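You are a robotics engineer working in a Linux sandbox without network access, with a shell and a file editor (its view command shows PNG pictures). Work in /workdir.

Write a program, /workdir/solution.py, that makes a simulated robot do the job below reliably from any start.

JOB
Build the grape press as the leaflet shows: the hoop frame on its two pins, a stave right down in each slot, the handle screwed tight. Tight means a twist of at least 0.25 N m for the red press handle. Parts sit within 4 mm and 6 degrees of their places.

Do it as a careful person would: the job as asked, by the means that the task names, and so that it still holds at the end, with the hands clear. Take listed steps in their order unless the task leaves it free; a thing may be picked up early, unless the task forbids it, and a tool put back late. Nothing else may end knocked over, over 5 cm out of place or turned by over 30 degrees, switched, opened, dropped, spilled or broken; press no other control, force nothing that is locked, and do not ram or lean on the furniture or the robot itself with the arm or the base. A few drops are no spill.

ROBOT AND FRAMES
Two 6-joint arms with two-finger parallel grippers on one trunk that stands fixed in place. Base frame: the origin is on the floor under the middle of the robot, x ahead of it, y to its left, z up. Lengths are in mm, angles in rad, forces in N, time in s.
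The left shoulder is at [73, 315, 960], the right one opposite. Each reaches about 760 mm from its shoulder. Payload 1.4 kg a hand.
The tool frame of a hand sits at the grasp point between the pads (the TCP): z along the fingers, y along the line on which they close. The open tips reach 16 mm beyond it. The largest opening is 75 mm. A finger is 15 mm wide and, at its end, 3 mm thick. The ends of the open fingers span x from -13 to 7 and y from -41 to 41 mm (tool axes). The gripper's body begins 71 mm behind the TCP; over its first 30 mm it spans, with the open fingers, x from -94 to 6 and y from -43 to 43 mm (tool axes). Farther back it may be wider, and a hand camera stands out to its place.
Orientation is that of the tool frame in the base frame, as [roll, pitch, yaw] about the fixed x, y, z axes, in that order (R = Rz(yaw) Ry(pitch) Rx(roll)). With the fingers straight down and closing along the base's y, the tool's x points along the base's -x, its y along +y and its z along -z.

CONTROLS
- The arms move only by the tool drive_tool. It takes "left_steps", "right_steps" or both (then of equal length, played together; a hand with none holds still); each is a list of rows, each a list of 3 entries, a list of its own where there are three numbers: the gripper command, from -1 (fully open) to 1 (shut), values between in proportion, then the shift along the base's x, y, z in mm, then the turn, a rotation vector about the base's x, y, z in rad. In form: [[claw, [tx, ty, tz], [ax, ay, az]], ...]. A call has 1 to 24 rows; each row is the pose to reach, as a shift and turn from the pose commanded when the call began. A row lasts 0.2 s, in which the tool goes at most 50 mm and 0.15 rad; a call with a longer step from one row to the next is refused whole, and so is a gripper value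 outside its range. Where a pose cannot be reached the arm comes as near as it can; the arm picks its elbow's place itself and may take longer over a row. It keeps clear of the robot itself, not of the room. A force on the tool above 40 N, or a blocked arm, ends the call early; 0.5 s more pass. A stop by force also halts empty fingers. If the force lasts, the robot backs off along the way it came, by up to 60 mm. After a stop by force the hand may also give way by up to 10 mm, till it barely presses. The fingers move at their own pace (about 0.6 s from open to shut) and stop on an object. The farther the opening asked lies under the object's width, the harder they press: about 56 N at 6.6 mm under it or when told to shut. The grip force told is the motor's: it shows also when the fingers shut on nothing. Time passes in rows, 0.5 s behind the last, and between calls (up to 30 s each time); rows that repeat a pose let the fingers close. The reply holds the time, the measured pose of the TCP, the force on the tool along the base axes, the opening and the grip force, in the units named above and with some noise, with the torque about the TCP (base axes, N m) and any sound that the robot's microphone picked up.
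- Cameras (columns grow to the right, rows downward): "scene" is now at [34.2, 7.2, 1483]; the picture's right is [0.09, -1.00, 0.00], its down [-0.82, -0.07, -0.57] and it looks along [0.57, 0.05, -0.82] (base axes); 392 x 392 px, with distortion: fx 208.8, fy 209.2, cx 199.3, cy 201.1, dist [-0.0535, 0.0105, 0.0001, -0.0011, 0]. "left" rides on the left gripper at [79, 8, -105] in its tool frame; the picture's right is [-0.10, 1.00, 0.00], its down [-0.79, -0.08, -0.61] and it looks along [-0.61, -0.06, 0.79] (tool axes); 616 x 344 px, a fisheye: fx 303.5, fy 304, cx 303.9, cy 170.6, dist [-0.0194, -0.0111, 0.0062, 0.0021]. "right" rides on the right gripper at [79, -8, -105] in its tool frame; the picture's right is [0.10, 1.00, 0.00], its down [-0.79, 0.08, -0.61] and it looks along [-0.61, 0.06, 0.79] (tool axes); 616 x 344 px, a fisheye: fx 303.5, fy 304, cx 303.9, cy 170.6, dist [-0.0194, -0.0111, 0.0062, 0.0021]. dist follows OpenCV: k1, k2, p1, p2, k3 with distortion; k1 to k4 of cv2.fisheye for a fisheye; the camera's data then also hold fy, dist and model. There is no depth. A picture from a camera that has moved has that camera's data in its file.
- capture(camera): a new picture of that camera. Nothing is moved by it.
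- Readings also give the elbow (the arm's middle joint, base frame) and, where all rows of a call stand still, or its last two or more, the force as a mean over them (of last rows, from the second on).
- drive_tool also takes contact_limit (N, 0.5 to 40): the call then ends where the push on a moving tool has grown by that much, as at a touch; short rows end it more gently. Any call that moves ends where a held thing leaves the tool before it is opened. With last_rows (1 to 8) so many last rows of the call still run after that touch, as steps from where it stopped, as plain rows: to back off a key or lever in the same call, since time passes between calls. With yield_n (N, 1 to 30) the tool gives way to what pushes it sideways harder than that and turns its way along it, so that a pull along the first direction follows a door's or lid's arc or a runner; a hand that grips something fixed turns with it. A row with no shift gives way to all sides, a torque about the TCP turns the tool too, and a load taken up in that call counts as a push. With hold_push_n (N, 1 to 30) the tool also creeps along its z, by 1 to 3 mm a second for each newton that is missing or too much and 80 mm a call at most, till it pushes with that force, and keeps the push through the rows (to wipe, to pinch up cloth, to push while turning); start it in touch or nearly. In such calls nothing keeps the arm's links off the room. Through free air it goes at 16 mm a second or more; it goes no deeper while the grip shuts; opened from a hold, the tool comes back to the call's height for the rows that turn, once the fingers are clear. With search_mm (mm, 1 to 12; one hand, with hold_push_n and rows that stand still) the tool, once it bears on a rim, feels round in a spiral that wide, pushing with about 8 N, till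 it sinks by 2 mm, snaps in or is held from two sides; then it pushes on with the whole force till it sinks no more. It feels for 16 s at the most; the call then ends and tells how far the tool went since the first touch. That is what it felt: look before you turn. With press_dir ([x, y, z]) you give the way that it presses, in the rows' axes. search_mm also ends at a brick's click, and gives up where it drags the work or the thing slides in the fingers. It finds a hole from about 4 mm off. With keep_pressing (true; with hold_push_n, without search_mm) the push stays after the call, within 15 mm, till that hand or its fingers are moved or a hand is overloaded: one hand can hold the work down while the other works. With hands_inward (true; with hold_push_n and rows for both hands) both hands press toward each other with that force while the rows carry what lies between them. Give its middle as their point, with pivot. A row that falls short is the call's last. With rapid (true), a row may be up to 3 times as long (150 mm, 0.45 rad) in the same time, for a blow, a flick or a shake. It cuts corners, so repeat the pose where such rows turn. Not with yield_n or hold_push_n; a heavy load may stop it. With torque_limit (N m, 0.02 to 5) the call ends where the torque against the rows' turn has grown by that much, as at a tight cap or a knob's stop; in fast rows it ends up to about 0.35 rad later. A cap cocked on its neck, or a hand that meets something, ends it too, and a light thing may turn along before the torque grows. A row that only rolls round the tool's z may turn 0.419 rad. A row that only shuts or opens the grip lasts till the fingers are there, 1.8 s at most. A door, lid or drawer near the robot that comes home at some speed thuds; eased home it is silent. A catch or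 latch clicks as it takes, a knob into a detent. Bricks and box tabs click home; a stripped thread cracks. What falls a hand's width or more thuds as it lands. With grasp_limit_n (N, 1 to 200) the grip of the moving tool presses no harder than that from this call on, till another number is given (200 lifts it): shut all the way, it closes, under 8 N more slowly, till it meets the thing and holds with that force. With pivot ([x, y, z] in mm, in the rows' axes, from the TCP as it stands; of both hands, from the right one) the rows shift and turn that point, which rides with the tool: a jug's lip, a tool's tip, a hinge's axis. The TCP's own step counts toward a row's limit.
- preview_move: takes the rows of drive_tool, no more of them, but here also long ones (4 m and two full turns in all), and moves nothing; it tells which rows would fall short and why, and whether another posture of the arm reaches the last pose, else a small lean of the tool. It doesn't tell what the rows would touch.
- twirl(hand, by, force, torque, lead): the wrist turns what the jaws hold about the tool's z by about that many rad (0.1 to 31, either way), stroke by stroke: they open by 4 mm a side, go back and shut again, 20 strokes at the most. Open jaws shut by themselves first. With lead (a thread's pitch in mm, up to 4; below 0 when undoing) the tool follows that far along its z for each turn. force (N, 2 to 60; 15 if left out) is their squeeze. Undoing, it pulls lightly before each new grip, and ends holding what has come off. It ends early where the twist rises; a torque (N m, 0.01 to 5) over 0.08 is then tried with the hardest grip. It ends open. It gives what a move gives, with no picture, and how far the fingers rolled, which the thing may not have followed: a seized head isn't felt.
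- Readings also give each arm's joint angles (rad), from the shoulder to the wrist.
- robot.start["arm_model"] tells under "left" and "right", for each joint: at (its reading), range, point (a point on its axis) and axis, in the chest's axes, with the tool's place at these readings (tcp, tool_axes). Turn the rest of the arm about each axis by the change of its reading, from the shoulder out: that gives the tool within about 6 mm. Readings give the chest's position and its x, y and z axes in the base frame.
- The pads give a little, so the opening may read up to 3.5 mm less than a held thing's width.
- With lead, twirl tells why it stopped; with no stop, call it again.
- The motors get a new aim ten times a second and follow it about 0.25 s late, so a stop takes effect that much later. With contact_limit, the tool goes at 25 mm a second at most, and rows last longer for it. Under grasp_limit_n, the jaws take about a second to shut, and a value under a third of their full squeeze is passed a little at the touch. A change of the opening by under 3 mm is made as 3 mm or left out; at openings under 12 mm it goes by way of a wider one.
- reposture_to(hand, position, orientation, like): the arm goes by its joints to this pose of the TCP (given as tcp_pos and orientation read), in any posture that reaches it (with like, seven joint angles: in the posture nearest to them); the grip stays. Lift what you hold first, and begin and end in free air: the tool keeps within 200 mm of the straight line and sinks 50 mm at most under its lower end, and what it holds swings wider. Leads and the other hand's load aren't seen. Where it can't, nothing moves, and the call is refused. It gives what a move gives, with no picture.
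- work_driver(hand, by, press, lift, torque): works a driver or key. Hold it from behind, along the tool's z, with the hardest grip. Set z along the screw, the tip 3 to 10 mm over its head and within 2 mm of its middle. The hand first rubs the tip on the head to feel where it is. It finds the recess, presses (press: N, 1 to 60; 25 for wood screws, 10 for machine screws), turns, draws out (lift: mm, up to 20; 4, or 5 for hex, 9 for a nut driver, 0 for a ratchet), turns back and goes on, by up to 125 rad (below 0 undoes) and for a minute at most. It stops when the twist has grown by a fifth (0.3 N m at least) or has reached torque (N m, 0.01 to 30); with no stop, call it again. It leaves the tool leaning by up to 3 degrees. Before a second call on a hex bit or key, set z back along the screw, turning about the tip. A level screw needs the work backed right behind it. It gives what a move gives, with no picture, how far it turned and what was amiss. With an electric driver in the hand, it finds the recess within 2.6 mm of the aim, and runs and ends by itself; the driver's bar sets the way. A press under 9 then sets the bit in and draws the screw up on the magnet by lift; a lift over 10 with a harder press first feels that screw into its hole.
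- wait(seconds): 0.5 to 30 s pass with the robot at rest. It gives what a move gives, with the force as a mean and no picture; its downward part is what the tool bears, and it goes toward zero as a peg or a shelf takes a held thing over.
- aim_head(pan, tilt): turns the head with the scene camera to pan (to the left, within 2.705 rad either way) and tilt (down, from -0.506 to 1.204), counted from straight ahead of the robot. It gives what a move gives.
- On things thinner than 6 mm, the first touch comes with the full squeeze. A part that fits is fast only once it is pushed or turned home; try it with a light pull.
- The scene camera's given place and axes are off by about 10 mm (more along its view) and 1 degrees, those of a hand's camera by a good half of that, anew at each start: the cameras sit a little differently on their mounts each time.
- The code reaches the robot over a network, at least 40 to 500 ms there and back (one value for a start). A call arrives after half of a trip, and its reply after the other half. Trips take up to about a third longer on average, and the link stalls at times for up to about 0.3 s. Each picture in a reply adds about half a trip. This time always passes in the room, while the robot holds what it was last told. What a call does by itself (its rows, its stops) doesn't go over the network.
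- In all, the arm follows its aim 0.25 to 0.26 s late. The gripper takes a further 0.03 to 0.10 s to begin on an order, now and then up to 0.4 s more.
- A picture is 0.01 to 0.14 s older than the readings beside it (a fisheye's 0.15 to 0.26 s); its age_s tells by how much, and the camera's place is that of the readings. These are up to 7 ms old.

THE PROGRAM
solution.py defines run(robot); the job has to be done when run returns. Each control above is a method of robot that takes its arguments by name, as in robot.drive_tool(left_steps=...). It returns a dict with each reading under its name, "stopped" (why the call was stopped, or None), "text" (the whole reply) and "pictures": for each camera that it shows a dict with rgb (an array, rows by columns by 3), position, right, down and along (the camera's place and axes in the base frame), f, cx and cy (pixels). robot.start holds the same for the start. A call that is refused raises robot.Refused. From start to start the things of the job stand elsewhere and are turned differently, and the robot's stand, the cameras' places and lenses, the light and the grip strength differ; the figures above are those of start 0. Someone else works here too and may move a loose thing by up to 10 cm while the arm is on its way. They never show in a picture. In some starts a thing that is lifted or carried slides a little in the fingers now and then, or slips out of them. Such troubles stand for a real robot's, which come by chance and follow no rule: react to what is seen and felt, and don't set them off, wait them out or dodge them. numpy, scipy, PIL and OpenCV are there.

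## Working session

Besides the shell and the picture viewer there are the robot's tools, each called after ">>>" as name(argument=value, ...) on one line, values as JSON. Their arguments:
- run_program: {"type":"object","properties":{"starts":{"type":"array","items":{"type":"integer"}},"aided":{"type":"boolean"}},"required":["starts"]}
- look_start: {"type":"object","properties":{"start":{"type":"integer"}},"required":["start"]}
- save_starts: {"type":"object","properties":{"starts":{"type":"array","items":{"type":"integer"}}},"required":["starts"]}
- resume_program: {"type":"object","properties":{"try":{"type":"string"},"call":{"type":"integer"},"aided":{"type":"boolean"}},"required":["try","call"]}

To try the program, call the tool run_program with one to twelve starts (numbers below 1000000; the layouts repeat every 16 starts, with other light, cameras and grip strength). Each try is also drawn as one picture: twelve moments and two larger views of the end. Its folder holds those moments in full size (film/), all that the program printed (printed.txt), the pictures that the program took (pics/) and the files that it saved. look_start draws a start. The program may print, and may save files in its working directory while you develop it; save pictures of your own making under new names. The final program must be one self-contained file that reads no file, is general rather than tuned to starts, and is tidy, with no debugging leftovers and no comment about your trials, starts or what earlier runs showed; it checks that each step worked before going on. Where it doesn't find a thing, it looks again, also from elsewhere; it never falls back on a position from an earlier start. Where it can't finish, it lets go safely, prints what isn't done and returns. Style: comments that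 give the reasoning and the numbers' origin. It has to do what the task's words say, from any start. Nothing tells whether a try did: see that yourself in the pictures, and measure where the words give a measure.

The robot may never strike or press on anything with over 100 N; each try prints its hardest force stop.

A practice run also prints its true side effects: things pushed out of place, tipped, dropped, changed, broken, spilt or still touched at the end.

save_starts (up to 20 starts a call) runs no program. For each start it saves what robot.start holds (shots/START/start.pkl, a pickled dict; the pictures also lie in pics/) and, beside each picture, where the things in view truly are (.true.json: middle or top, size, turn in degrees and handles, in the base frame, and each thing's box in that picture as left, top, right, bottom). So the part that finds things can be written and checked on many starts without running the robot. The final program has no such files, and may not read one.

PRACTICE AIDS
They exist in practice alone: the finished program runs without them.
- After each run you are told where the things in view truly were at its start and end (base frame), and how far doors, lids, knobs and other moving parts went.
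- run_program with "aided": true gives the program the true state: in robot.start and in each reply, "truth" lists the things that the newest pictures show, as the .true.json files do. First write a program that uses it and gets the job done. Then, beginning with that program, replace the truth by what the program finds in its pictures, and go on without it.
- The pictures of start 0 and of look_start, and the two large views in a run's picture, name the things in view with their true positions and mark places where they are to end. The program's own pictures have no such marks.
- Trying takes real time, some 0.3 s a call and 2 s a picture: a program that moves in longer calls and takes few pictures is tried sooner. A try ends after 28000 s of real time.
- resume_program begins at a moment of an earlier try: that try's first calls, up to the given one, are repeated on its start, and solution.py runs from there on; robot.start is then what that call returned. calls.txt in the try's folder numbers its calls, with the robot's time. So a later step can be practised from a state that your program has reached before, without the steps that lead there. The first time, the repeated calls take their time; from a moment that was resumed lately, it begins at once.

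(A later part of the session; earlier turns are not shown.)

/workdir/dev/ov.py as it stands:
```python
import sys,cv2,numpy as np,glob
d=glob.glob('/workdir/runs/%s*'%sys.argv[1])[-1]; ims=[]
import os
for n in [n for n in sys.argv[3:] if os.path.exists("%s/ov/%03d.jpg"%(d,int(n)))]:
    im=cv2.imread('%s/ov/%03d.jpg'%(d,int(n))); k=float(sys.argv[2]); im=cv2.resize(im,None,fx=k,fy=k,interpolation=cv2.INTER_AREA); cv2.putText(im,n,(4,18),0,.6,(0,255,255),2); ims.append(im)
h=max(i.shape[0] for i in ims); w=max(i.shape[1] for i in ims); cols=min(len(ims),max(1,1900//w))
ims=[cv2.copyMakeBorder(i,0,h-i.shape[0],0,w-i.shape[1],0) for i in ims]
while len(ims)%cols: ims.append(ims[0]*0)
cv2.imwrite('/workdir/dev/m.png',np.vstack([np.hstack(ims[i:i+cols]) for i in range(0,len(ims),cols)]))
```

```bash
cd /workdir && cat src/g_hands.py
```

```text
# ----------------------------------------------------------------------------------------------
# Handling the parts
# ----------------------------------------------------------------------------------------------

class Hands:
    """Moving about, looking, taking and putting. One arm works at a time; the other waits aside."""

    def __init__(self, robot):
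        self.world = World(robot)
        self.arms, self.parked, self.grip = self.world.arms, set(), None
        self.back = np.inf  # how far ahead the base stood at first: the leaflet stands behind that
        self.vacated = np.zeros(3)  # where the last part was taken from

    def nearest_arm(self, point):
        return min(self.arms, key=lambda arm: arm.distance(point))

    def other(self, arm):
        return self.arms[1 - self.arms.index(arm)]

    def park(self, arm):
        """Folds the arm to its own side, out of the head camera's view of the job."""
        if arm not in self.parked:
            arm.resync()
            side = np.sign(arm.axis[1])
            azimuth = side * max(1.25, 1.3 + side * self.world.ahead)
            goal = joints_for(arm.side, pose(tool_axes(azimuth, 0.0), arm.axis + 230.0 * toward(azimuth) + 1020.0 * UP))
            arm.follow(Room(self.world, arm).route(goal, arm.width, pace=45.0))
            self.parked.add(arm)

    def travel(self, arm, T, opening=None, alone=True):
        if alone:
            self.park(self.other(arm))
        self.parked.discard(arm)
        arm.resync()
        path = Room(self.world, arm).route(arm.solve(T), max(arm.width, opening or 0.0))
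        if opening is not None:
            arm.aim_grip(opening)
        arm.settle(T, path, rounds=1)

    def viewpoints(self, arm, target, distances, tilts=(-0.25, 0.0, 0.2, 0.4, 0.55)):
        """Poses, the best first, from which the arm's camera sees the target between or under the fingers."""
        room, options = Room(self.world, arm, ignore=[idle for idle in self.arms if idle.load is None]), []
        for far, swing, tilt in itertools.product(distances, (0.0, -0.4, 0.4, -0.8, 0.8, -1.4, 1.4), tilts):
            R = tool_axes(bearing(target - arm.axis) + swing, tilt)
            T = pose(R, target - R @ (CAMERA + far * unit([-0.4, 0.0, 0.9])))
            cost = awkwardness(arm, [T]) + 0.3 * tilt + 0.4 * (tilt < 0.0) + 0.004 * abs(far - distances[0])
            if (cost < np.inf and arm.distance(T[:3, 3]) > 200.0 and T[:3, 3] @ toward(self.world.ahead) < self.back + 100.0
                    and room.gap(T, OPEN) >= room.AMPLE):
                options.append((cost, swing, T))
        options.sort(key=lambda option: option[0])
        swings = [swing for _, swing, _ in options]
        return [T for k, (_, swing, T) in enumerate(options) if swing not in swings[:k]]

    def inspect(self, arm, target, distances=(330.0, 280.0, 400.0)):
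        """Goes to one viewpoint after the other, for as long as the caller wants more."""
        for T in self.viewpoints(arm, target, distances):
            self.travel(arm, T, OPEN)
            yield T

    def see(self, arm, part, hanging=0.0):
        """Measures a part from where the arm is, or else from elsewhere."""
        T, covariance = part.local.copy(), self.world.filter.own_doubt(part).copy()
        elsewhere = (looker for looker in (arm, self.other(arm)) for _ in self.inspect(looker, part.middle, (260.0, 330.0)))
        for looker in itertools.chain([arm], itertools.islice(elsewhere, 3)):
            seen = self.world.look(looker, part, hanging=hanging)[1]
            if part in seen and (part.parent is None or part.parent in seen) and (part.match > WOOD_MATCH or part.kind not in ('stave', 'block')):
                return
            if part.parent is not None:
                self.world.put(part, part.parent.T @ T, part.parent, covariance)
        if part.kind == 'stave':
            self.world.forget(part)
        raise Setback(f'the {part.kind} is not to be seen where it should be')

    def expect(self, part, place, turn=0.0):
        """Notes a part as lying in its place, with the doubt of one that has just been let go."""
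        self.world.put(part, spun(pose_of(place), turn), place.parent, doubt(1.0, 0.0, 0.0, 3.0) if place.parent is None else doubt(0.6, 2.0, 1.0, 3.0))

    def placed(self, kind, place):
        """The part that is in the place, or None."""
        apart = {part: np.abs(part.local[:3, 3] - place.local[:3, 3]) for part in self.world.all(kind) if part.parent is place.parent}
        return next((part for part, d in apart.items() if max(d[:2]) < 15.0 and (kind != 'block' or d[2] < 9.0)), None)

    def sight(self, arm, part):
        """Looks at a part that is about to be touched. Returns how far it is from where it was thought to be."""
        kind, was = part.kind, apply(inv(arm.T) @ part.T, part.shape.box)
        self.world.filter.widen(part, doubt(1.0, 0.0, 0.0, 1.0))
        seen = self.world.look(arm, part)[1]
        there = part in seen or (part.parent in seen and part.seen < ENOUGH_POINTS)
        if not there:
            self.world.sure.discard(part)
            self.see(arm, part)
        if part.kind != kind:
            raise Setback(f'the {part.name} does not lie as it seemed to')
        return np.linalg.norm(apply(inv(arm.T) @ part.T, part.shape.box) - was, axis=1).max() if there else np.inf

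    def take(self, part, place):
        """Takes the part with a grip that suits its place, and lifts it. Returns the Grip, or None if none suits."""
        world = self.world
        for _ in range(4):
            grip = choose_grip(world, self.arms, part, place)
            if grip is None:
                return None
            arm = grip.arm

            def tool(lift):
                return shifted(spun(part.T, grip.turn) @ grip.G, lift * UP)

            self.travel(arm, tool(55.0), grip.hold.opening)
            if self.sight(arm, part) > 25.0:
                continue
            over = part.shape.box[1, 2] - grip.hold.tips + 9.0
            arm.settle(tool(over), arm.line(tool(over), 15.0), rounds=1)
            if self.sight(arm, part) < 10.0:
                break
        else:
            raise Setback(f'the {part.kind} does not stay put')
        arm.settle(tool(over))
        if arm.slide(-over * UP, 9.0, insist=2.0)[2] < -6.0:
            arm.slide(over * UP)
            raise Setback(f'the fingers came down on the {part.kind}')
        arm.open_to(0.0)
        if not -5.0 < arm.width - grip.hold.width < 3.0:
            arm.open_to(grip.hold.opening)
            arm.slide(over * UP)
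            raise Setback(f'the fingers missed the {part.kind}')
        # The pads centre and square the part; along them it stays as it stood.
        slip = step_between(np.eye(4), inv(arm.T) @ spun(part.T, grip.turn) @ grip.G) * [1, 0, 1, 0, 1, 0]
        held = moved(np.eye(4), slip) @ inv(grip.G)
        # A part that is taken out of the press again must come all the way up.
        lift = 55.0 if part.parent is not place.parent or part.parent is None else max(pose_of(place)[2, 3] + place.entry - part.at[2], 20.0)
        arm.load, self.grip, self.vacated = part, grip, part.at
        world.put(part, arm.T @ held, arm, doubt_in_fingers(part, held, 1.0, 0.025, 0.01))
        arm.slide(lift * UP)
        self.check_load(arm)
        return grip

    def check_load(self, arm):
        """Looks, and measures how the load sits in the fingers. Returns what was seen."""
        part = arm.load
        seen = self.world.look(arm, part)[1]
        if part not in seen:
            raise Setback(f'the {part.kind} is not in the fingers as it was')
        return seen

    @staticmethod
    def tool_over(grip, place, lift):
        return shifted(spun(pose_of(place), grip.place_turn), lift * UP) @ place.tipped @ inv(grip.arm.load.local)

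    def post_watcher(self, arm):
        """Has the other arm look from the side at the foot of the arm's load. Returns it, or None if it has no such view."""
        watcher, foot, options = self.other(arm), arm.load.at, []
        for T in self.viewpoints(watcher, foot, (390.0, 450.0, 520.0), (0.4, 0.55, 0.7, 0.85)):
            way = bearing(foot - apply(T, CAMERA))
            if np.sign(arm.axis[1]) * wrap(way - bearing(foot - arm.axis)) > 0.6:  # on its own side of the forearm
                # It sees best what goes across its view, and a load swings across the line on which the fingers close.
                options.append((0.15 * len(options) - abs(toward(way) @ arm.T[:3, 1]), T))
        for _, T in sorted(options, key=lambda option: option[0]):
            with contextlib.suppress(Setback):
                self.travel(watcher, T, OPEN, alone=False)
                return watcher
        return None

    def bring_over(self, grip, place, watcher, offset=(0.0, 0.0, 0.0)):
        """Holds the load truly over its place, but for the offset."""
        arm = grip.arm
        for _ in range(3):
            self.check_load(arm)
            if watcher is not None:
                self.world.look(watcher, arm.load)
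            T = shifted(self.tool_over(grip, place, place.entry), offset)
            far = np.linalg.norm(step_between(arm.T, T) * [1, 1, 1, 100, 100, 100])
            if far > 40.0:
                self.travel(arm, T, alone=False)
            else:
                arm.settle(T, arm.line(T, 12.0) if far > 8.0 else ())
            if far < 4.0:
                break

    def enter(self, grip, place, depth):
        """Carries the load over and lowers it by the depth. Where it meets a rim or glances off, it comes up and is
        aimed anew, with the other arm watching. Returns that arm, if it does."""
        arm, part, watcher = grip.arm, grip.arm.load, None
        stave = part.kind == 'stave'
        # Beyond a lean of 28 degrees, a hand's camera sees neither a tall load's foot nor what is under it.
        blind = part.kind in ('stave', 'frame') and place.parent is not None and -grip.G[2, 2] < np.cos(np.radians(28))
        self.travel(arm, self.tool_over(grip, place, place.entry))
        # The looks are good to about 1 mm, which is also a slot's play; later tries feel round the aim.
        for tries, (x, y) in enumerate([(0, 0), (0, 0), (0, -1.5), (0, 1.5), (-1.5, 0), (1.5, 0), (0, -3), (0, 3)]):
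            if watcher is None and (tries or blind):
                watcher = self.post_watcher(arm)
            self.bring_over(grip, place, watcher, pose_of(place)[:3, :3] @ [x, y, 0.0])
            short = arm.slide(-depth * UP, 6.0, insist=1.0)
            if stave:  # turned by 3 degrees, it jams in the slot's mouth
                short = arm.wiggle(part.at)
            astray = stave and np.hypot(*short[:2]) > 3.5
            if stave and watcher is not None and part in self.world.look(watcher, part)[1]:
                astray = np.hypot(*(part.at - pose_of(place)[:3, 3])[:2]) > 6.0  # beside the hoop, it is 13 mm off
            if short[2] > -8.0 and not astray:
                return watcher
            arm.slide(depth * UP)
        raise Setback(f'the {part.kind} does not go in')

    def find_pins(self, grip, place, watcher):
        """Gets the frame onto its pins. Held from one side, it may bind on them, and then sinks when it is wiggled or
        let go. Where it stays higher than that, it comes up, is aimed anew and turned a little."""
        arm = grip.arm
        for turn, binding in ((0.0, 9.0), (0.04, 13.0), (-0.04, 13.0), (0.0, 13.0), (0.0, 16.0)):
            if arm.wiggle(place.parent.at)[2] > -binding:
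                return
            arm.slide(40.0 * UP)
            self.bring_over(grip._replace(place_turn=grip.place_turn + turn), place._replace(entry=40.0), watcher)
            arm.slide(-40.0 * UP, 6.0, insist=1.0)
        raise Setback('the frame does not go on its pins')

    def put(self, grip, place):
        """Lowers the load into its place as far as the hand has room, and lets go."""
        arm = grip.arm
        watcher = self.enter(grip, place, 26.0)
        room, release = Room(self.world, arm), place.slack
        for lift in np.arange(place.slack, -0.1, -2.0):
            poses = [self.tool_over(grip, place, lift - down) for down in (0.0, 4.0)]
            if awkwardness(arm, poses) == np.inf or min(room.gap(T, grip.hold.opening) for T in poses) < 2.5:
                break
            release = lift
        with contextlib.suppress(Setback):  # the load is guided by now, and what becomes of it will be seen
            arm.slide((release + 26.0 - place.entry) * UP, 10.0, insist=2.0)
        if arm.load.kind == 'frame' and place.parent is not None:
            self.find_pins(grip, place, watcher)
        self.let_go(grip, place)

    def let_go(self, grip, place):
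        arm, part = grip.arm, grip.arm.load
        clear = max(self.tool_over(grip, place, max(place.entry, 45.0))[2, 3], pose_of(place)[2, 3] + part.shape.box[1, 2] + 35.0)
        arm.load = None
        self.expect(part, place, grip.place_turn)
        arm.follow([arm.aim])
        arm.open_to(min(grip.hold.opening, grip.hold.width + place.play))
        arm.rise(clear - arm.pose_at(arm.aim)[2, 3])
        self.see(arm, part, hanging=place.entry - 10.0)

    def touch(self, part, options, width, ignore=()):
        """Puts the fingertips on the part in the best of the options, which a function gives by what is known
        then (see choose_touch). Returns the arm and its shift; or None if there is no way."""
        for _ in range(4):
            chosen, planned = choose_touch(self.world, options(), width, ignore), part.T
            if chosen is None:
                return None
            arm, T, shift = chosen
            self.travel(arm, shifted(T, 45.0 * UP), width)
            if self.sight(arm, part) < 20.0:
                T = shifted(T, apply(part.T @ inv(planned), T[:3, 3]) - T[:3, 3] + 45.0 * UP)
                arm.settle(T, rounds=2)
                arm.slide(-45.0 * UP, 10.0, insist=2.0)
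                return arm, shift
        raise Setback(f'the {part.kind} does not stay put')

    def lift_off(self, arm, part, gone, turn_doubt):
        """Lifts the fingertips from a part that they have drawn about that far, and looks where it has got to."""
        self.world.put(part, shifted(part.T, gone * [1, 1, 0]), None, doubt(12.0, 0.0, 0.0, turn_doubt))
        arm.rise(55.0)
        self.see(arm, part)


class Mover(Hands):
    """Finding things, and getting them within reach."""

    def __init__(self, robot):
        super().__init__(robot)
        self.top = None  # the outline within which things may be put

    def free_places(self, part, shunned=()):
        """Rows of x, y and yaw at which the part can lie on the table, clear of other things and the shunned outlines."""
        grid, rows = np.mgrid[-200.0:800.0:15.0, -900.0:900.0:15.0].reshape(2, -1).T, []
        own = np.linalg.norm(grid - (part.at if part.parent is None else self.vacated)[:2], axis=1) < 16.0
        grid = grid[(depth_in(self.top, grid) > 20.0) & (own | (grid @ toward(self.world.ahead)[:2] < self.back))]
        for yaw in yaws(20, 180) if ALIKE[part.kind] is BOTH_WAYS else (0.0,):
            outline = turned(hull(np.concatenate(part.shape.corners)), yaw)
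            spots = grid[depth_in(self.top, grid[:, None] + outline).min(1) > 8.0]
            for taken in [*shunned] + [other.footprint() for other in self.world.standing() if other is not part]:
                spots = spots[depth_in(taken[:, None] - outline, spots) < -15.0]
            rows.append(np.c_[spots, np.full(len(spots), yaw)])
        return np.concatenate(rows)

    def free_pockets(self, arms):
        free = [place for place in pockets(self.world.one('rack')) if self.placed('stave', place) is None]
        return sorted(free, key=lambda place: max(arm.distance(pose_of(place)[:3, 3]) for arm in arms))

    def spare_places(self, part, arms, shunned=()):
        """Some unlike places, the handiest for the arms first, at which to leave the part for a while."""
        if part.kind == 'stave':
            return self.free_pockets(arms)
        rows, chosen = self.free_places(part, shunned), []
        # An arm works best at about 430 mm from its axis, with the fingers heading away from that.
        headings = rows[:, 2] - bearing((rows[:, :2] - arms[0].axis[:2]).T) + np.array([[hold.heading] for hold in HOLDS[part.kind]])
        off = (np.max([np.abs(arm.distance(rows) - 430.0) for arm in arms], 0)
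               + 100.0 * np.abs(wrap(headings, np.pi)).min(0) * (ALIKE[part.kind] is BOTH_WAYS))
        for x, y, yaw in rows[np.argsort(off)]:
            if len(chosen) < 30 and all(np.hypot(x - a, y - b) + 60.0 * abs(wrap(yaw - c, np.pi)) > 40.0 for a, b, c in chosen):
                chosen.append((x, y, yaw))
        return [Place(None, upright(x, y, TABLE_Z, yaw), 30.0, 0.0, ALIKE[part.kind]) for x, y, yaw in chosen]

    def set_aside(self, part, place, shunned=()):
        """Lays the part where it can be taken anew for the place. Returns whether there was such a spot."""
        world, goal = self.world, part.T if place is None else pose_of(place)
        takers = sorted((arm for arm in self.arms if choose_grip(world, [arm], part, None)), key=lambda arm: arm.distance(goal[:3, 3]))
        for giver in sorted(self.arms, key=lambda arm: arm.distance(goal[:3, 3])) if takers else ():
            for between in self.spare_places(part, [giver, takers[0]], shunned):
                grip = self.take(part, between) if choose_grip(world, [giver], part, place, where=pose_of(between)) else None
                if grip is not None:
                    self.put(grip, between)
                    return True
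        return False

    def clear_around(self, part):
        """Lays aside the nearest other part that may keep a hand from this one. Returns whether it did."""
        inward = unit((self.nearest_arm(part.at).axis - part.at)[:2])
        needed = hull([part.footprint() + along * inward + 50.0 * toward(a)[:2] for along in (0.0, 110.0) for a in yaws(45, 360)])
        others = [other for other in self.world.standing() if other is not part and other.kind in HOLDS
                  and depth_in(needed[:, None] - other.footprint(), np.zeros(2)) > 0.0]
        return any(self.set_aside(other, None, [needed]) for other in sorted(others, key=lambda other: np.linalg.norm(other.at - part.at)))

    def drag(self, part):
        """Draws a small part nearer with shut fingers. Returns whether there was a way."""
        def options():
            outward = bearing(part.at - self.nearest_arm(part.at).axis)
            shifts = np.array([-far * toward(outward + swing) for far in (75.0, 50.0, 25.0) for swing in np.arange(-1.2, 1.3, 0.3)])
            costs = shifts @ toward(outward) / 60.0 + 2.0 * (np.linalg.norm(shifts, axis=1) < 30.0)  # the shortest is for tight spots
            for other, hit in in_the_way(self.world, part, shifts).items():
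                costs[hit] += 1.5 if other.kind in SMALL else np.inf  # small parts are just nudged along
            return [(costs[k] + cost, T, shifts[k]) for k in np.argsort(costs)[:8] if costs[k] < np.inf
                    for cost, T in drag_poses(part, outward, shifts[k])]

        touched = self.touch(part, options, 0.0, ignore=[part]) if part.kind in SMALL else None
        if touched is None:
            return False
        arm, shift = touched
        start, began = arm.pose_at(arm.aim), arm.at
        # The tips press down with 4 N, and lead by the 2 N at which such a part then slides.
        press, pull = (wrench_of(force, start[:3, :3] @ TIPS) for force in (-4.0 * UP, 2.2 * unit(shift)))
        with contextlib.suppress(Setback):  # if the part sticks, what has been gained is kept
            arm.follow([arm.aim] * 3, press, hold=0)
            arm.follow([arm.aim, *arm.line(shifted(start, shift), 8.0)], press + pull)
        arm.follow([arm.solve(shifted(start, (arm.at - began) * [1, 1, 0]))], hold=0)
        self.lift_off(arm, part, arm.at - began, 25.0)
        return True

    def pull(self, base, goal):
        """Pinches a wall on that side of the base, and slides the base to the goal. Returns whether there was a way."""
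        def options():
            shift = (goal - base.at) * [1, 1, 0]
            # Held off its line of travel, the base would swing round.
            offs = [abs(wrap(np.arctan2(hold.y, hold.x) + base.yaw - bearing(shift))) for hold in WALLS]
            # Pads that sit askew on the wall creep off it, so they are trusted for a short way only.
            short = shift * min(1.0, 50.0 / np.linalg.norm(shift))
            return [(1.5 * off + 0.3 * tilt + 2.0 * abs(sideways), base.T @ tool_on(hold, tilt, sideways), short if sideways else shift)
                    for hold, off in zip(WALLS, offs) if off < 0.5 for tilt in TILTS[:7] for sideways in (0.0, -0.15, 0.15, -0.3, 0.3)]

        touched = self.touch(base, options, 19.0)
        if touched is None:
            return False
        arm, shift = touched
        way, began, rest = unit(shift), arm.at, np.inf
        arm.open_to(0.0)
        with contextlib.suppress(Setback):  # if the base sticks, what has been gained is kept
            while 1.0 < arm.width < 12.0:
                # The base slides at about 17 N, which stretch the arm by 6 mm. Asked for 26 N, the tool creeps 4 mm a row.
                before, rest = rest, (began + shift - arm.at) @ way + 6.0
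                if not 6.0 < rest < before - 2.0:
                    break
                if before == np.inf:
                    arm.follow([arm.aim] * 3, wrench_of(10.0 * way - 2.0 * UP), hold=0)
                arm.drive(np.zeros((int(np.clip(rest / 4.0, 3, 14)), 6)), hold_push_n=26.0, press_dir=way.tolist())
        arm.resync()
        gone = arm.at - began
        arm.open_to(19.0)
        self.world.unturned.add(base)
        self.lift_off(arm, base, gone, 8.0)
        return True

    def fetch(self, parts, place):
        """Takes one of the parts with a grip that suits the place. If there is none, they or their neighbours are first moved."""
        # Beyond 680 mm the arm is nearly straight, and too unsure to grip.
        for _ in range(3):
            if self.nearest_arm(parts[0].at).distance(parts[0].at) < 680.0 or not self.drag(parts[0]):
                break
        for _ in range(9):
            for part in parts:
                grip = self.take(part, place)
                if grip is not None:
                    return grip
            stuck = [part for part in parts if not choose_grip(self.world, self.arms, part, None)]
            if any(self.set_aside(part, place) for part in parts) or any(map(self.drag, stuck)) or any(map(self.clear_around, stuck)):
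                continue
            if parts[0].kind != 'block' or len(place.turns) > 2:
                break
            # Fingers lean only along a block, so a place across the arm may be out of reach. It goes on askew, to be turned later.
            place = place._replace(turns=np.r_[BOTH_WAYS - 0.35, BOTH_WAYS + 0.35])
        raise Setback(f'no grip gets a {parts[0].kind} to its place')

    def stand_up(self, stave):
        """Takes a stave that lies on the table, and stands it in the rack."""
        world, tipped = self.world, inv(SHAPES['stave'].resting(FELLED))
        free = [place._replace(tipped=tipped) for place in self.free_pockets([self.nearest_arm(stave.at)])]
        place = next((place for place in free if choose_grip(world, self.arms, stave, place)), free[-1])
        grip = self.fetch([stave], place)
        stave.kind, stave.shape, held = 'stave', SHAPES['stave'], stave.local @ inv(tipped)
        world.put(stave, grip.arm.T @ held, grip.arm, doubt_in_fingers(stave, held, 1.0, 0.025, 0.01))
        self.put(grip._replace(G=tipped @ grip.G), place._replace(tipped=np.eye(4)))

    def tip_over(self, collar):
        """Tips the collar from its head to its side, or from there to its foot. The hand can't swing that far over the
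        table, but the collar falls the rest of the way from 53 and 38 degrees on."""
        tipped = collar.shape.resting(rot_y(-np.radians(72 if collar.kind == 'upturned collar' else 60)))
        spots = [place._replace(turns=ANY_WAY, tipped=tipped) for place in self.spare_places(collar, [self.nearest_arm(collar.at)])]
        place = next((place for place in spots if choose_grip(self.world, self.arms, collar, place)), spots[0])
        self.put(self.fetch([collar], place), place)

    def search(self):
        """Goes on looking till every part has been found, and has been confirmed from near."""
        world, world.ghosts = self.world, []
        lookouts = [(arm, arm.axis + far * toward(world.ahead + swing) + TABLE_Z * UP)
                    for arm in self.arms for far in (290.0, 520.0) for swing in (0.0, -0.6, 0.6, -1.2, 1.2)]
        for _ in range(30):
            body = next((body for body in world.standing() if body not in world.sure), None)
            # The small parts are laid out together, so what is missing is likely near the others.
            near = np.mean([other.at for other in world.bodies if other.kind in SMALL] or [np.zeros(3)], 0)
            lookouts.sort(key=lambda lookout: np.linalg.norm(lookout[1] - near) + 1e4 * (depth_in(world.table(), lookout[1]) < -80.0))
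            if body is not None:
                self.confirm(body)
            elif world.missing() and lookouts:
                arm, target = lookouts.pop(0)
                for _ in itertools.islice(self.inspect(arm, target, (400.0, 330.0, 470.0)), 1):
                    world.discover(world.look(arm)[0])
                    world.discover(world.survey_view())  # the arm no longer hides from the head what it did
            else:
                break
        if world.missing():
            raise Setback(f'not to be found: {", ".join(world.missing())}')

    def seek_staves(self, places):
        """Looks whether staves that have been lost stand in some of the places."""
        world, holder = self.world, places[0].parent
        arm = self.nearest_arm(holder.at)
        viewpoints = itertools.islice(self.inspect(arm, holder.at + 80.0 * UP), 4)
        while len(world.all('stave')) < len(POCKETS) and next(viewpoints, None) is not None:
            view = world.look(arm)[0]
            for place in places:
                if self.placed('stave', place) is None:
                    stave = Body('stave', SHAPES['stave'], np.eye(4))
                    self.expect(stave, place)
                    if world.try_fit(view, [stave])[0] < WOOD_MATCH + 0.05 or stave.seen < 50:
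                        world.forget(stave)

    def confirm(self, body):
        """Looks at a body from near, and forgets it if it isn't there."""
        world, seen = self.world, []
        for arm in sorted(self.arms, key=lambda arm: arm.distance(body.at)):
            for _ in itertools.islice(self.inspect(arm, body.middle, (330.0, 400.0, 470.0)), 2):
                view, found = world.look(arm)
                world.discover(view)
                seen.append(body in found)
                if body in world.sure:
                    return
        if any(seen) or not seen or any(rider in world.sure for rider in world.group(body)):
            world.sure.add(body)
        else:
            world.forget(body)
            world.ghosts.append(body)

    def put_back(self, arm):
        """Puts the load in a spare place."""
        part, room = arm.load, Room(self.world, arm, ignore=self.arms)
        for place in self.spare_places(part, [arm]):
            cost, turn = best_turn(room, pose_of(place), place.turns, inv(part.local), (0.0, place.entry), self.grip.hold.opening)
            if cost < np.inf:
                return self.put(self.grip._replace(place_turn=turn), place)

    def set_down(self, arm):
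        """The last resort: lowers the load, however it sits in the fingers, till it bears on a free spot of the table."""
        part, spots = arm.load, self.free_places(arm.load)
        off = np.abs(arm.distance(spots) - 430.0) + 0.3 * np.linalg.norm(spots[:, :2] - part.at[:2], axis=1)
        x, y, _ = spots[np.argmin(off + 500.0 * np.abs(wrap(spots[:, 2] - part.yaw, np.pi)))]
        lowest = apply(part.T, part.shape.points)[:, 2].min()
        self.travel(arm, shifted(arm.T, [x - part.at[0], y - part.at[1], TABLE_Z + 50.0 - lowest]))
        arm.slide(-52.0 * UP, 6.0)
        arm.load = None
        self.world.dropped.add(part.name)
        self.world.put(part, upright(x, y, TABLE_Z, part.yaw), None, doubt(3.0, 0.0, 0.0, 5.0))
        arm.open_to(self.grip.hold.opening)
        arm.rise(60.0)

    def lift_clear(self, arm):
        part = arm.load
        if part is not None and arm.width < 4.0:  # it has slipped out
            self.world.forget(part)
            self.world.dropped.add(part.name)
            arm.load = part = None
        if part is None and arm.claw == 1.0 and arm.width > 4.0:
            arm.open_to(arm.width + 12.0)
        lowest = arm.at[2] - 16.0 if part is None else apply(part.T, part.shape.points)[:, 2].min()
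        arm.rise(np.clip(TABLE_Z + SPINDLE_TOP + 10.0 - lowest, 0.0, 45.0 if part is None else 160.0))

    def free_hand(self, arm):
        """After a setback: lifts the hand clear, and puts down what it still holds."""
        self.lift_clear(arm)
        for put_down in (self.put_back, self.set_down):
            try:
                if arm.load is not None:
                    put_down(arm)
            except Setback:
                self.lift_clear(arm)
        if arm.load is not None:
            raise Setback(f'there is no place for the {arm.load.kind} in the {arm.side} hand')
```

```bash
cd /workdir; python dev/ov.py 060 0.7 131 135 138 140; cat dev/dr.sh dev/sy.sh; cat dev/dry.py
```

```text
#!/bin/bash
# dev/dr.sh N... : dry runs on two cores, summary only; details in /tmp/d1.txt /tmp/d2.txt
cd /workdir; A=(); B=(); i=0; for s in "$@"; do if ((i++ % 2)); then A+=($s); else B+=($s); fi; done
python dev/dry.py "${A[@]}" > /tmp/d1.txt 2>&1 & python dev/dry.py "${B[@]}" > /tmp/d2.txt 2>&1; wait
cat /tmp/d1.txt /tmp/d2.txt | sort -n | awk '{n=0;w=0;t=0; for(i=1;i<=NF;i++){if($i~/!!|LIMIT|Error/)n++; if($i~/NOW|BAD/)w++; if($i~/>T/)t++}; printf "%s:%s b%d nw%d r%d %s | ", $1,$2,n,w,t,$NF}'; echo
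#!/bin/bash
# dev/sy.sh seeds... : made-up layouts on two cores; failures only. details /tmp/sy?.txt
cd /workdir; A=(); B=(); i=0; for s in "$@"; do if ((i++ % 2)); then A+=($s); else B+=($s); fi; done
export OMP_NUM_THREADS=1 OPENBLAS_NUM_THREADS=1
python dev/syn.py "${A[@]}" > /tmp/sy1.txt 2>&1 & python dev/syn.py "${B[@]}" > /tmp/sy2.txt 2>&1; wait
cat /tmp/sy?.txt | wc -l; grep -h -E '!!' /tmp/sy?.txt | sed -E 's/^seed ([0-9]+) .*!!(.+)!!$/\2: \1/' | sort | awk -F': ' '{k=$1": "$2; a[k]=a[k]" "$NF} END{for(k in a) print k a[k]}' | sort | cut -c1-250
for p in LIMIT BAD NOW; do echo $p $(grep -h $p /tmp/sy?.txt | cut -d' ' -f2); done
# dry run: perfect arms, no vision. python dev/dry.py layouts...
import sys; sys.path.insert(0,'/workdir/dev')
import off; from off import *
G=off.__dict__
exec('KEY='+open('/workdir/dev/v.py').read().split('KEY=')[1])
LAY=pickle.load(open('/workdir/dev/lay.pkl','rb'))
def truth(s):
    tr={}
    for f in glob.glob(f'/workdir/shots/{s}/pics/*.true.json'):
        j=json.load(open(f)); j=j if isinstance(j,list) else j.get('things',j)
        for t in j: tr[(t['name'],tuple(np.round(t['centre'][:2])))]=t
    return truth_poses(list(tr.values()))
OUT=[]
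def send(self,poses):
    self.commanded=poses[-1]; self.q=self.aim; self.local=self.pose_at(self.q)
    if leeway(self.q)<-0.02: OUT.append('LIMIT%s'%np.round(self.q,2))
    if self.load is None and not (self.claw==1 and self.width==4): self.width=(1-self.claw)*37.5
    self.hand.shape=hand_shape(round(self.width*2)/2)
Arm.send=send; Arm.resync=lambda s:None; Arm.settle=off._settle; Arm.follow=off._follow; G['choose_touch']=off._touch; Arm.slide=off._slide
def open_to(self,w):
    self.aim_grip(w); self.width=w or (4 if abs(self.width-19)<.1 else G.get('LAST').hold.width)
Arm.open_to=open_to
def cg(*a,**k):
    g=off._choose(*a,**k); G['LAST']=g or G.get('LAST'); return g
G['choose_grip']=cg
World.look=lambda s,arm,*x,**k:((s.sure.update(s.bodies),[setattr(b,"match",1.0) for b in x]),list(s.bodies))
def drive(self,steps,**o):
    self.aim=self.q=self.solve(shifted(self.T,np.array(o['press_dir'])*4*len(steps))); self.local=self.pose_at(self.q)
Arm.drive=drive; Job.crank_angle=off._ca
def wrapm(cls,name,fmt):
    f=getattr(cls,name)
    def g(self,*a,**k):
        r=f(self,*a,**k); t=fmt(self,r,*a)
        if t: OUT.append(t)
        return r
    setattr(cls,name,g)
tl=lambda T:np.degrees(np.arccos(-T[2,2]))
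wrapm(Hands,'take',lambda s,g,p,pl:g and '%s%s%.0f/%.2f%s'%(p.kind[:2],g.arm.side[0].upper(),tl(g.G),leeway(g.arm.q),'>T' if pl.parent is None else 'BAD' if g.hold.cost>1 else ''))
wrapm(Hands,'enter',lambda s,r,g,pl,d:'(%.2f)'%leeway(g.arm.q))
wrapm(Hands,'touch',lambda s,r,p,*a:r and '[%s %s t%.0f roll%.0f lw%.2f %s]'%(p.kind,r[0].side[0].upper(),tl(r[0].T),np.degrees(r[0].q[5]),leeway(r[0].q),np.round(r[1][:2])))
Hands.post_watcher=off._pw
def wf(s,w,arm):
    if not w: return 'NOW'
    d=arm.load.at-apply(w.T,CAMERA); return 'w%.0f/%.1f'%(np.linalg.norm(d),abs(toward(bearing(d))@arm.T[:3,1]))
wrapm(Hands,'post_watcher',wf)
_lo=Hands.lift_off
RNG=[None]
def lo(self,arm,part,gone,td):
    T0=part.T; tip=apply(arm.T,TIPS)-gone; _lo(self,arm,part,gone,td)
    if part.kind=='block':
        x=apply(inv(T0),tip)[0]; e=apply(T0,[x,0,0]); L=abs(x)+864/max(abs(x),1); t=apply(T0,[x-np.sign(x)*L,0,0])
        for _ in range(20): e=e+gone*[1,1,0]/20; t=e+L*unit(t-e)
        part.place(upright(*(e+abs(x)*unit(t-e)),bearing(t-e)))
    if RNG[0] is not None:
        r=RNG[0]; part.place(spun(shifted(part.T,np.r_[r.uniform(-14,14,2),0]),r.uniform(-.2,.2)))
Hands.lift_off=lo
G['misfit']=off._misfit
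def dry(s,jit=None):
    class R: start=pickle.load(open(f'/workdir/shots/{s}/start.pkl','rb')); Refused=KeyError
    job=Job(R); w=job.world; P=truth(s)
    rack=[Body(k,SHAPES[k],T) for k,T in P if k=='rack'][0]; w.put(rack,rack.T,None,np.eye(6))
    for k,T in P:
        if k not in('rack','stave'): w.put(Body(k,SHAPES[k],T),T,None,np.eye(6))
    for T in POCKETS: w.put(Body('stave',SHAPES['stave'],T),rack.T@T,rack,np.eye(6))
    b=w.one('base'); job.back=b.at@toward(w.ahead)+20
    if s in LAY and s!=9:
        job.top=np.concatenate([hull(LAY[s]['table'])]+[x.footprint() for x in w.standing()]); T=[T for k,T in LAY[s]['bodies'] if k=='handle'][0]
    else:
        F=upright(*b.at[:2],0,np.radians(-45) if s==9 else 0); job.top=apply(F,np.c_[rectangle(300,620,85),np.zeros(4)])[:,:2]
        h=Body('handle',SHAPES['handle'],upright(0,0,740)); sp=job.free_places(h)[:,:2]; sp=sp[np.argmin(np.linalg.norm(sp-apply(F,[-120,-400,0])[:2],axis=1))]; T=upright(*sp,740,s)
    w.put(Body('handle',SHAPES['handle'],T),T,None,np.eye(6))
    if jit: jit(job)
    for a in job.arms:
        a.aim=a.q=joints_for(a.side,pose(DOWN,a.axis+[150,0,1050])); a.local=a.pose_at(a.q); a.forget()
    for a in job.arms: job.park(a)
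    t=time.time(); OUT.clear()
    for name,step,args in job.steps()[1:]:
        try:
            if name=='handle tight':
                arm,a,ti=job.engage(); job.disengage(arm,ti); OUT.append('crank%s%.0f'%(arm.side[0].upper(),np.degrees(ti)))
            else: step(*args)
            if name=='blocks in line' and os.environ.get('SQ'):
                for k in (1,2):
                    pl=job.on_spindle('block',86.+18*k,k*np.pi/2)._replace(entry=0.); bl=job.placed('block',pl); bl.place(spun(pose_of(pl),.1),b); OUT.append('SQ%d'%k); job.square(bl,pl); bl.place(pose_of(pl),b); OUT.append(';')
            if name=='base': OUT.append('L%.0f R%.0f |'%tuple(a.distance(b.at) for a in job.arms))
        except Setback as e:
            OUT.append('!!%s: %s!!'%(name,e)); break
    print(s,'%.0fs'%(time.time()-t),' '.join(OUT).replace(' (','('),flush=True)
    return job
if __name__=='__main__':
    for s in sys.argv[1:]:
        RNG[0]=np.random.default_rng(int(s)) if int(s)>15 else None; dry(int(s)%16)
```

View /workdir/dev/m.png

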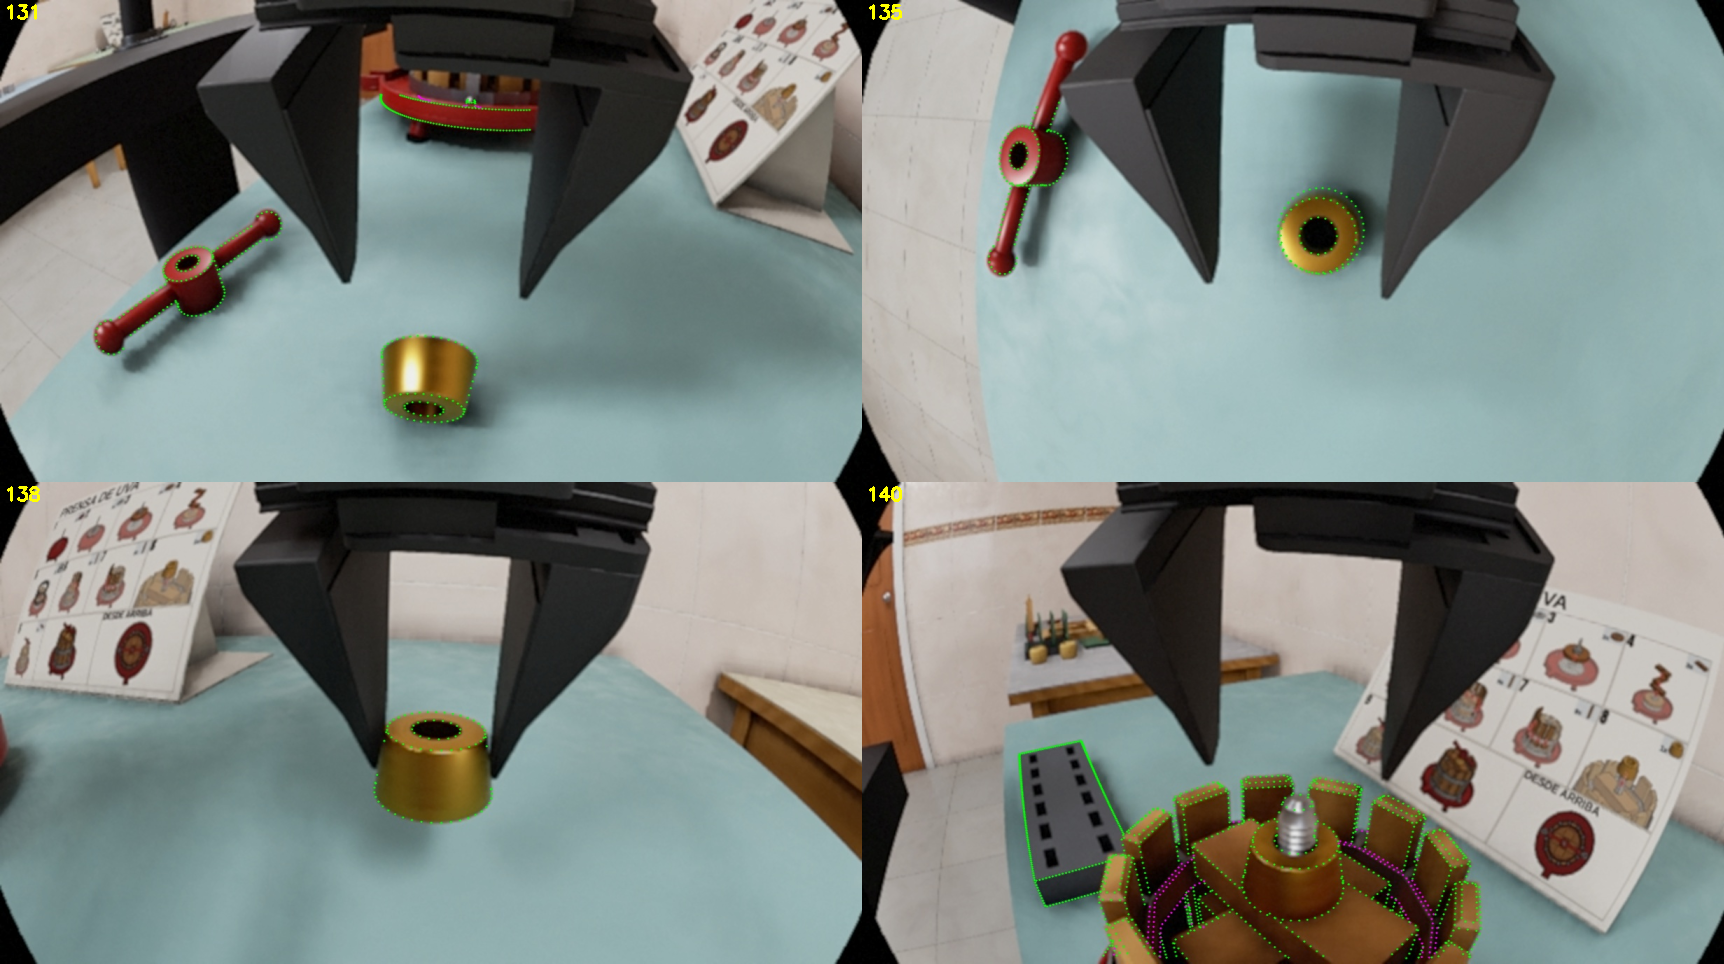

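```bash
cd /workdir; export OMP_NUM_THREADS=1 OPENBLAS_NUM_THREADS=1; time dev/dr.sh $(seq 0 15); tail -3 /tmp/d1.txt | cut -c1-600
```

```text
0:10s b0 nw0 r2 crankL40 | 1:13s b0 nw0 r3 crankL40 | 2:8s b0 nw0 r1 crankL40 | 3:10s b0 nw0 r1 crankL40 | 4:7s b0 nw0 r0 crankL40 | 5:9s b0 nw0 r2 crankR40 | 6:9s b0 nw0 r1 crankL40 | 7:7s b0 nw0 r0 crankL40 | 8:9s b0 nw0 r1 crankL40 | 9:7s b0 nw0 r0 crankR40 | 10:9s b0 nw0 r1 crankL40 | 11:18s b0 nw0 r1 crankR40 | 12:11s b0 nw0 r2 crankR40 | 13:9s b0 nw0 r1 crankL40 | 14:7s b0 nw0 r0 crankL40 | 15:8s b0 nw0 r1 crankL40 | 
11 18s [base R t10 roll-35 lw0.63 [-96.  36.]] L571 R495 | stR37/0.42(1.02) [board R t62 roll-100 lw0.26 [-51.  55.]] boR47/0.37(1.20) blR31/0.35(0.49) blR25/0.56(0.54) blR31/0.41(0.49) frL52/0.44>T(0.65) frL52/0.67 w390/0.8(0.50) stL67/0.37 w390/0.9(0.37) stL57/0.74 w390/1.0(0.50) stL57/0.54 w390/0.9(0.60) stL62/0.65 w390/0.8(0.63) stL57/0.34 w390/1.0(0.59) stL42/0.30 w390/0.9(0.58) stL62/0.66 w390/0.9(0.41) stL37/1.13 w390/1.0(0.70) stL31/0.99 w390/1.0(0.69) stL37/1.10 w390/0.9(0.63) stL42/0.60 w390/1.0(0.72) stL47/0.49 w390/0.9(0.71) coR31/0.41(0.84) haR25/0.96(0.27) crankR40
13 9s [base L t0 roll29 lw0.53 [-96. -12.]] L459 R516 | stR25/0.43(0.48) boR31/0.79(0.66) blL25/1.00(0.43) blR31/0.79(0.46) blL31/0.54(0.51) frL10/0.42>T(0.68) frL52/0.92 w390/1.0(0.93) stL31/0.63 w390/0.6(0.57) stL37/0.76 w390/1.0(0.69) stL37/0.55 w390/0.9(0.73) stL37/0.70 w390/0.9(0.69) stL37/0.51 w390/0.9(0.49) stL25/0.45(0.63) stL18/0.43(0.47) stL25/0.87(0.63) stL18/0.77(0.56) stL25/0.88(0.62) stL25/0.55(0.65) stL25/0.51(0.62) coR25/0.56(0.47) haR25/0.80(0.27) crankL40
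15 8s [base L t0 roll23 lw0.64 [-96. -12.]] L431 R535 | stR37/0.48(0.78) boR37/0.43(0.74) blR37/1.20(0.57) blL18/0.36(0.58) blR37/1.21(0.57) frL25/0.39>T(0.51) frL42/0.51 w390/1.0(1.05) stL25/0.62(0.54) stL31/0.90 w390/1.0(0.65) stL31/0.97 w390/1.0(0.72) stL31/0.95 w390/0.9(0.70) stL31/0.93 w390/0.7(0.51) stL25/0.47(0.65) stL25/0.51(0.70) stL25/0.88(0.60) stL18/0.77(0.59) stL18/0.72(0.54) stL31/0.80 w390/0.7(0.47) stL18/0.34(0.50) coR31/0.68(0.56) haR31/0.68(0.32) crankL40
real	1m22.433s
user	2m29.213s
sys	0m2.078s
```

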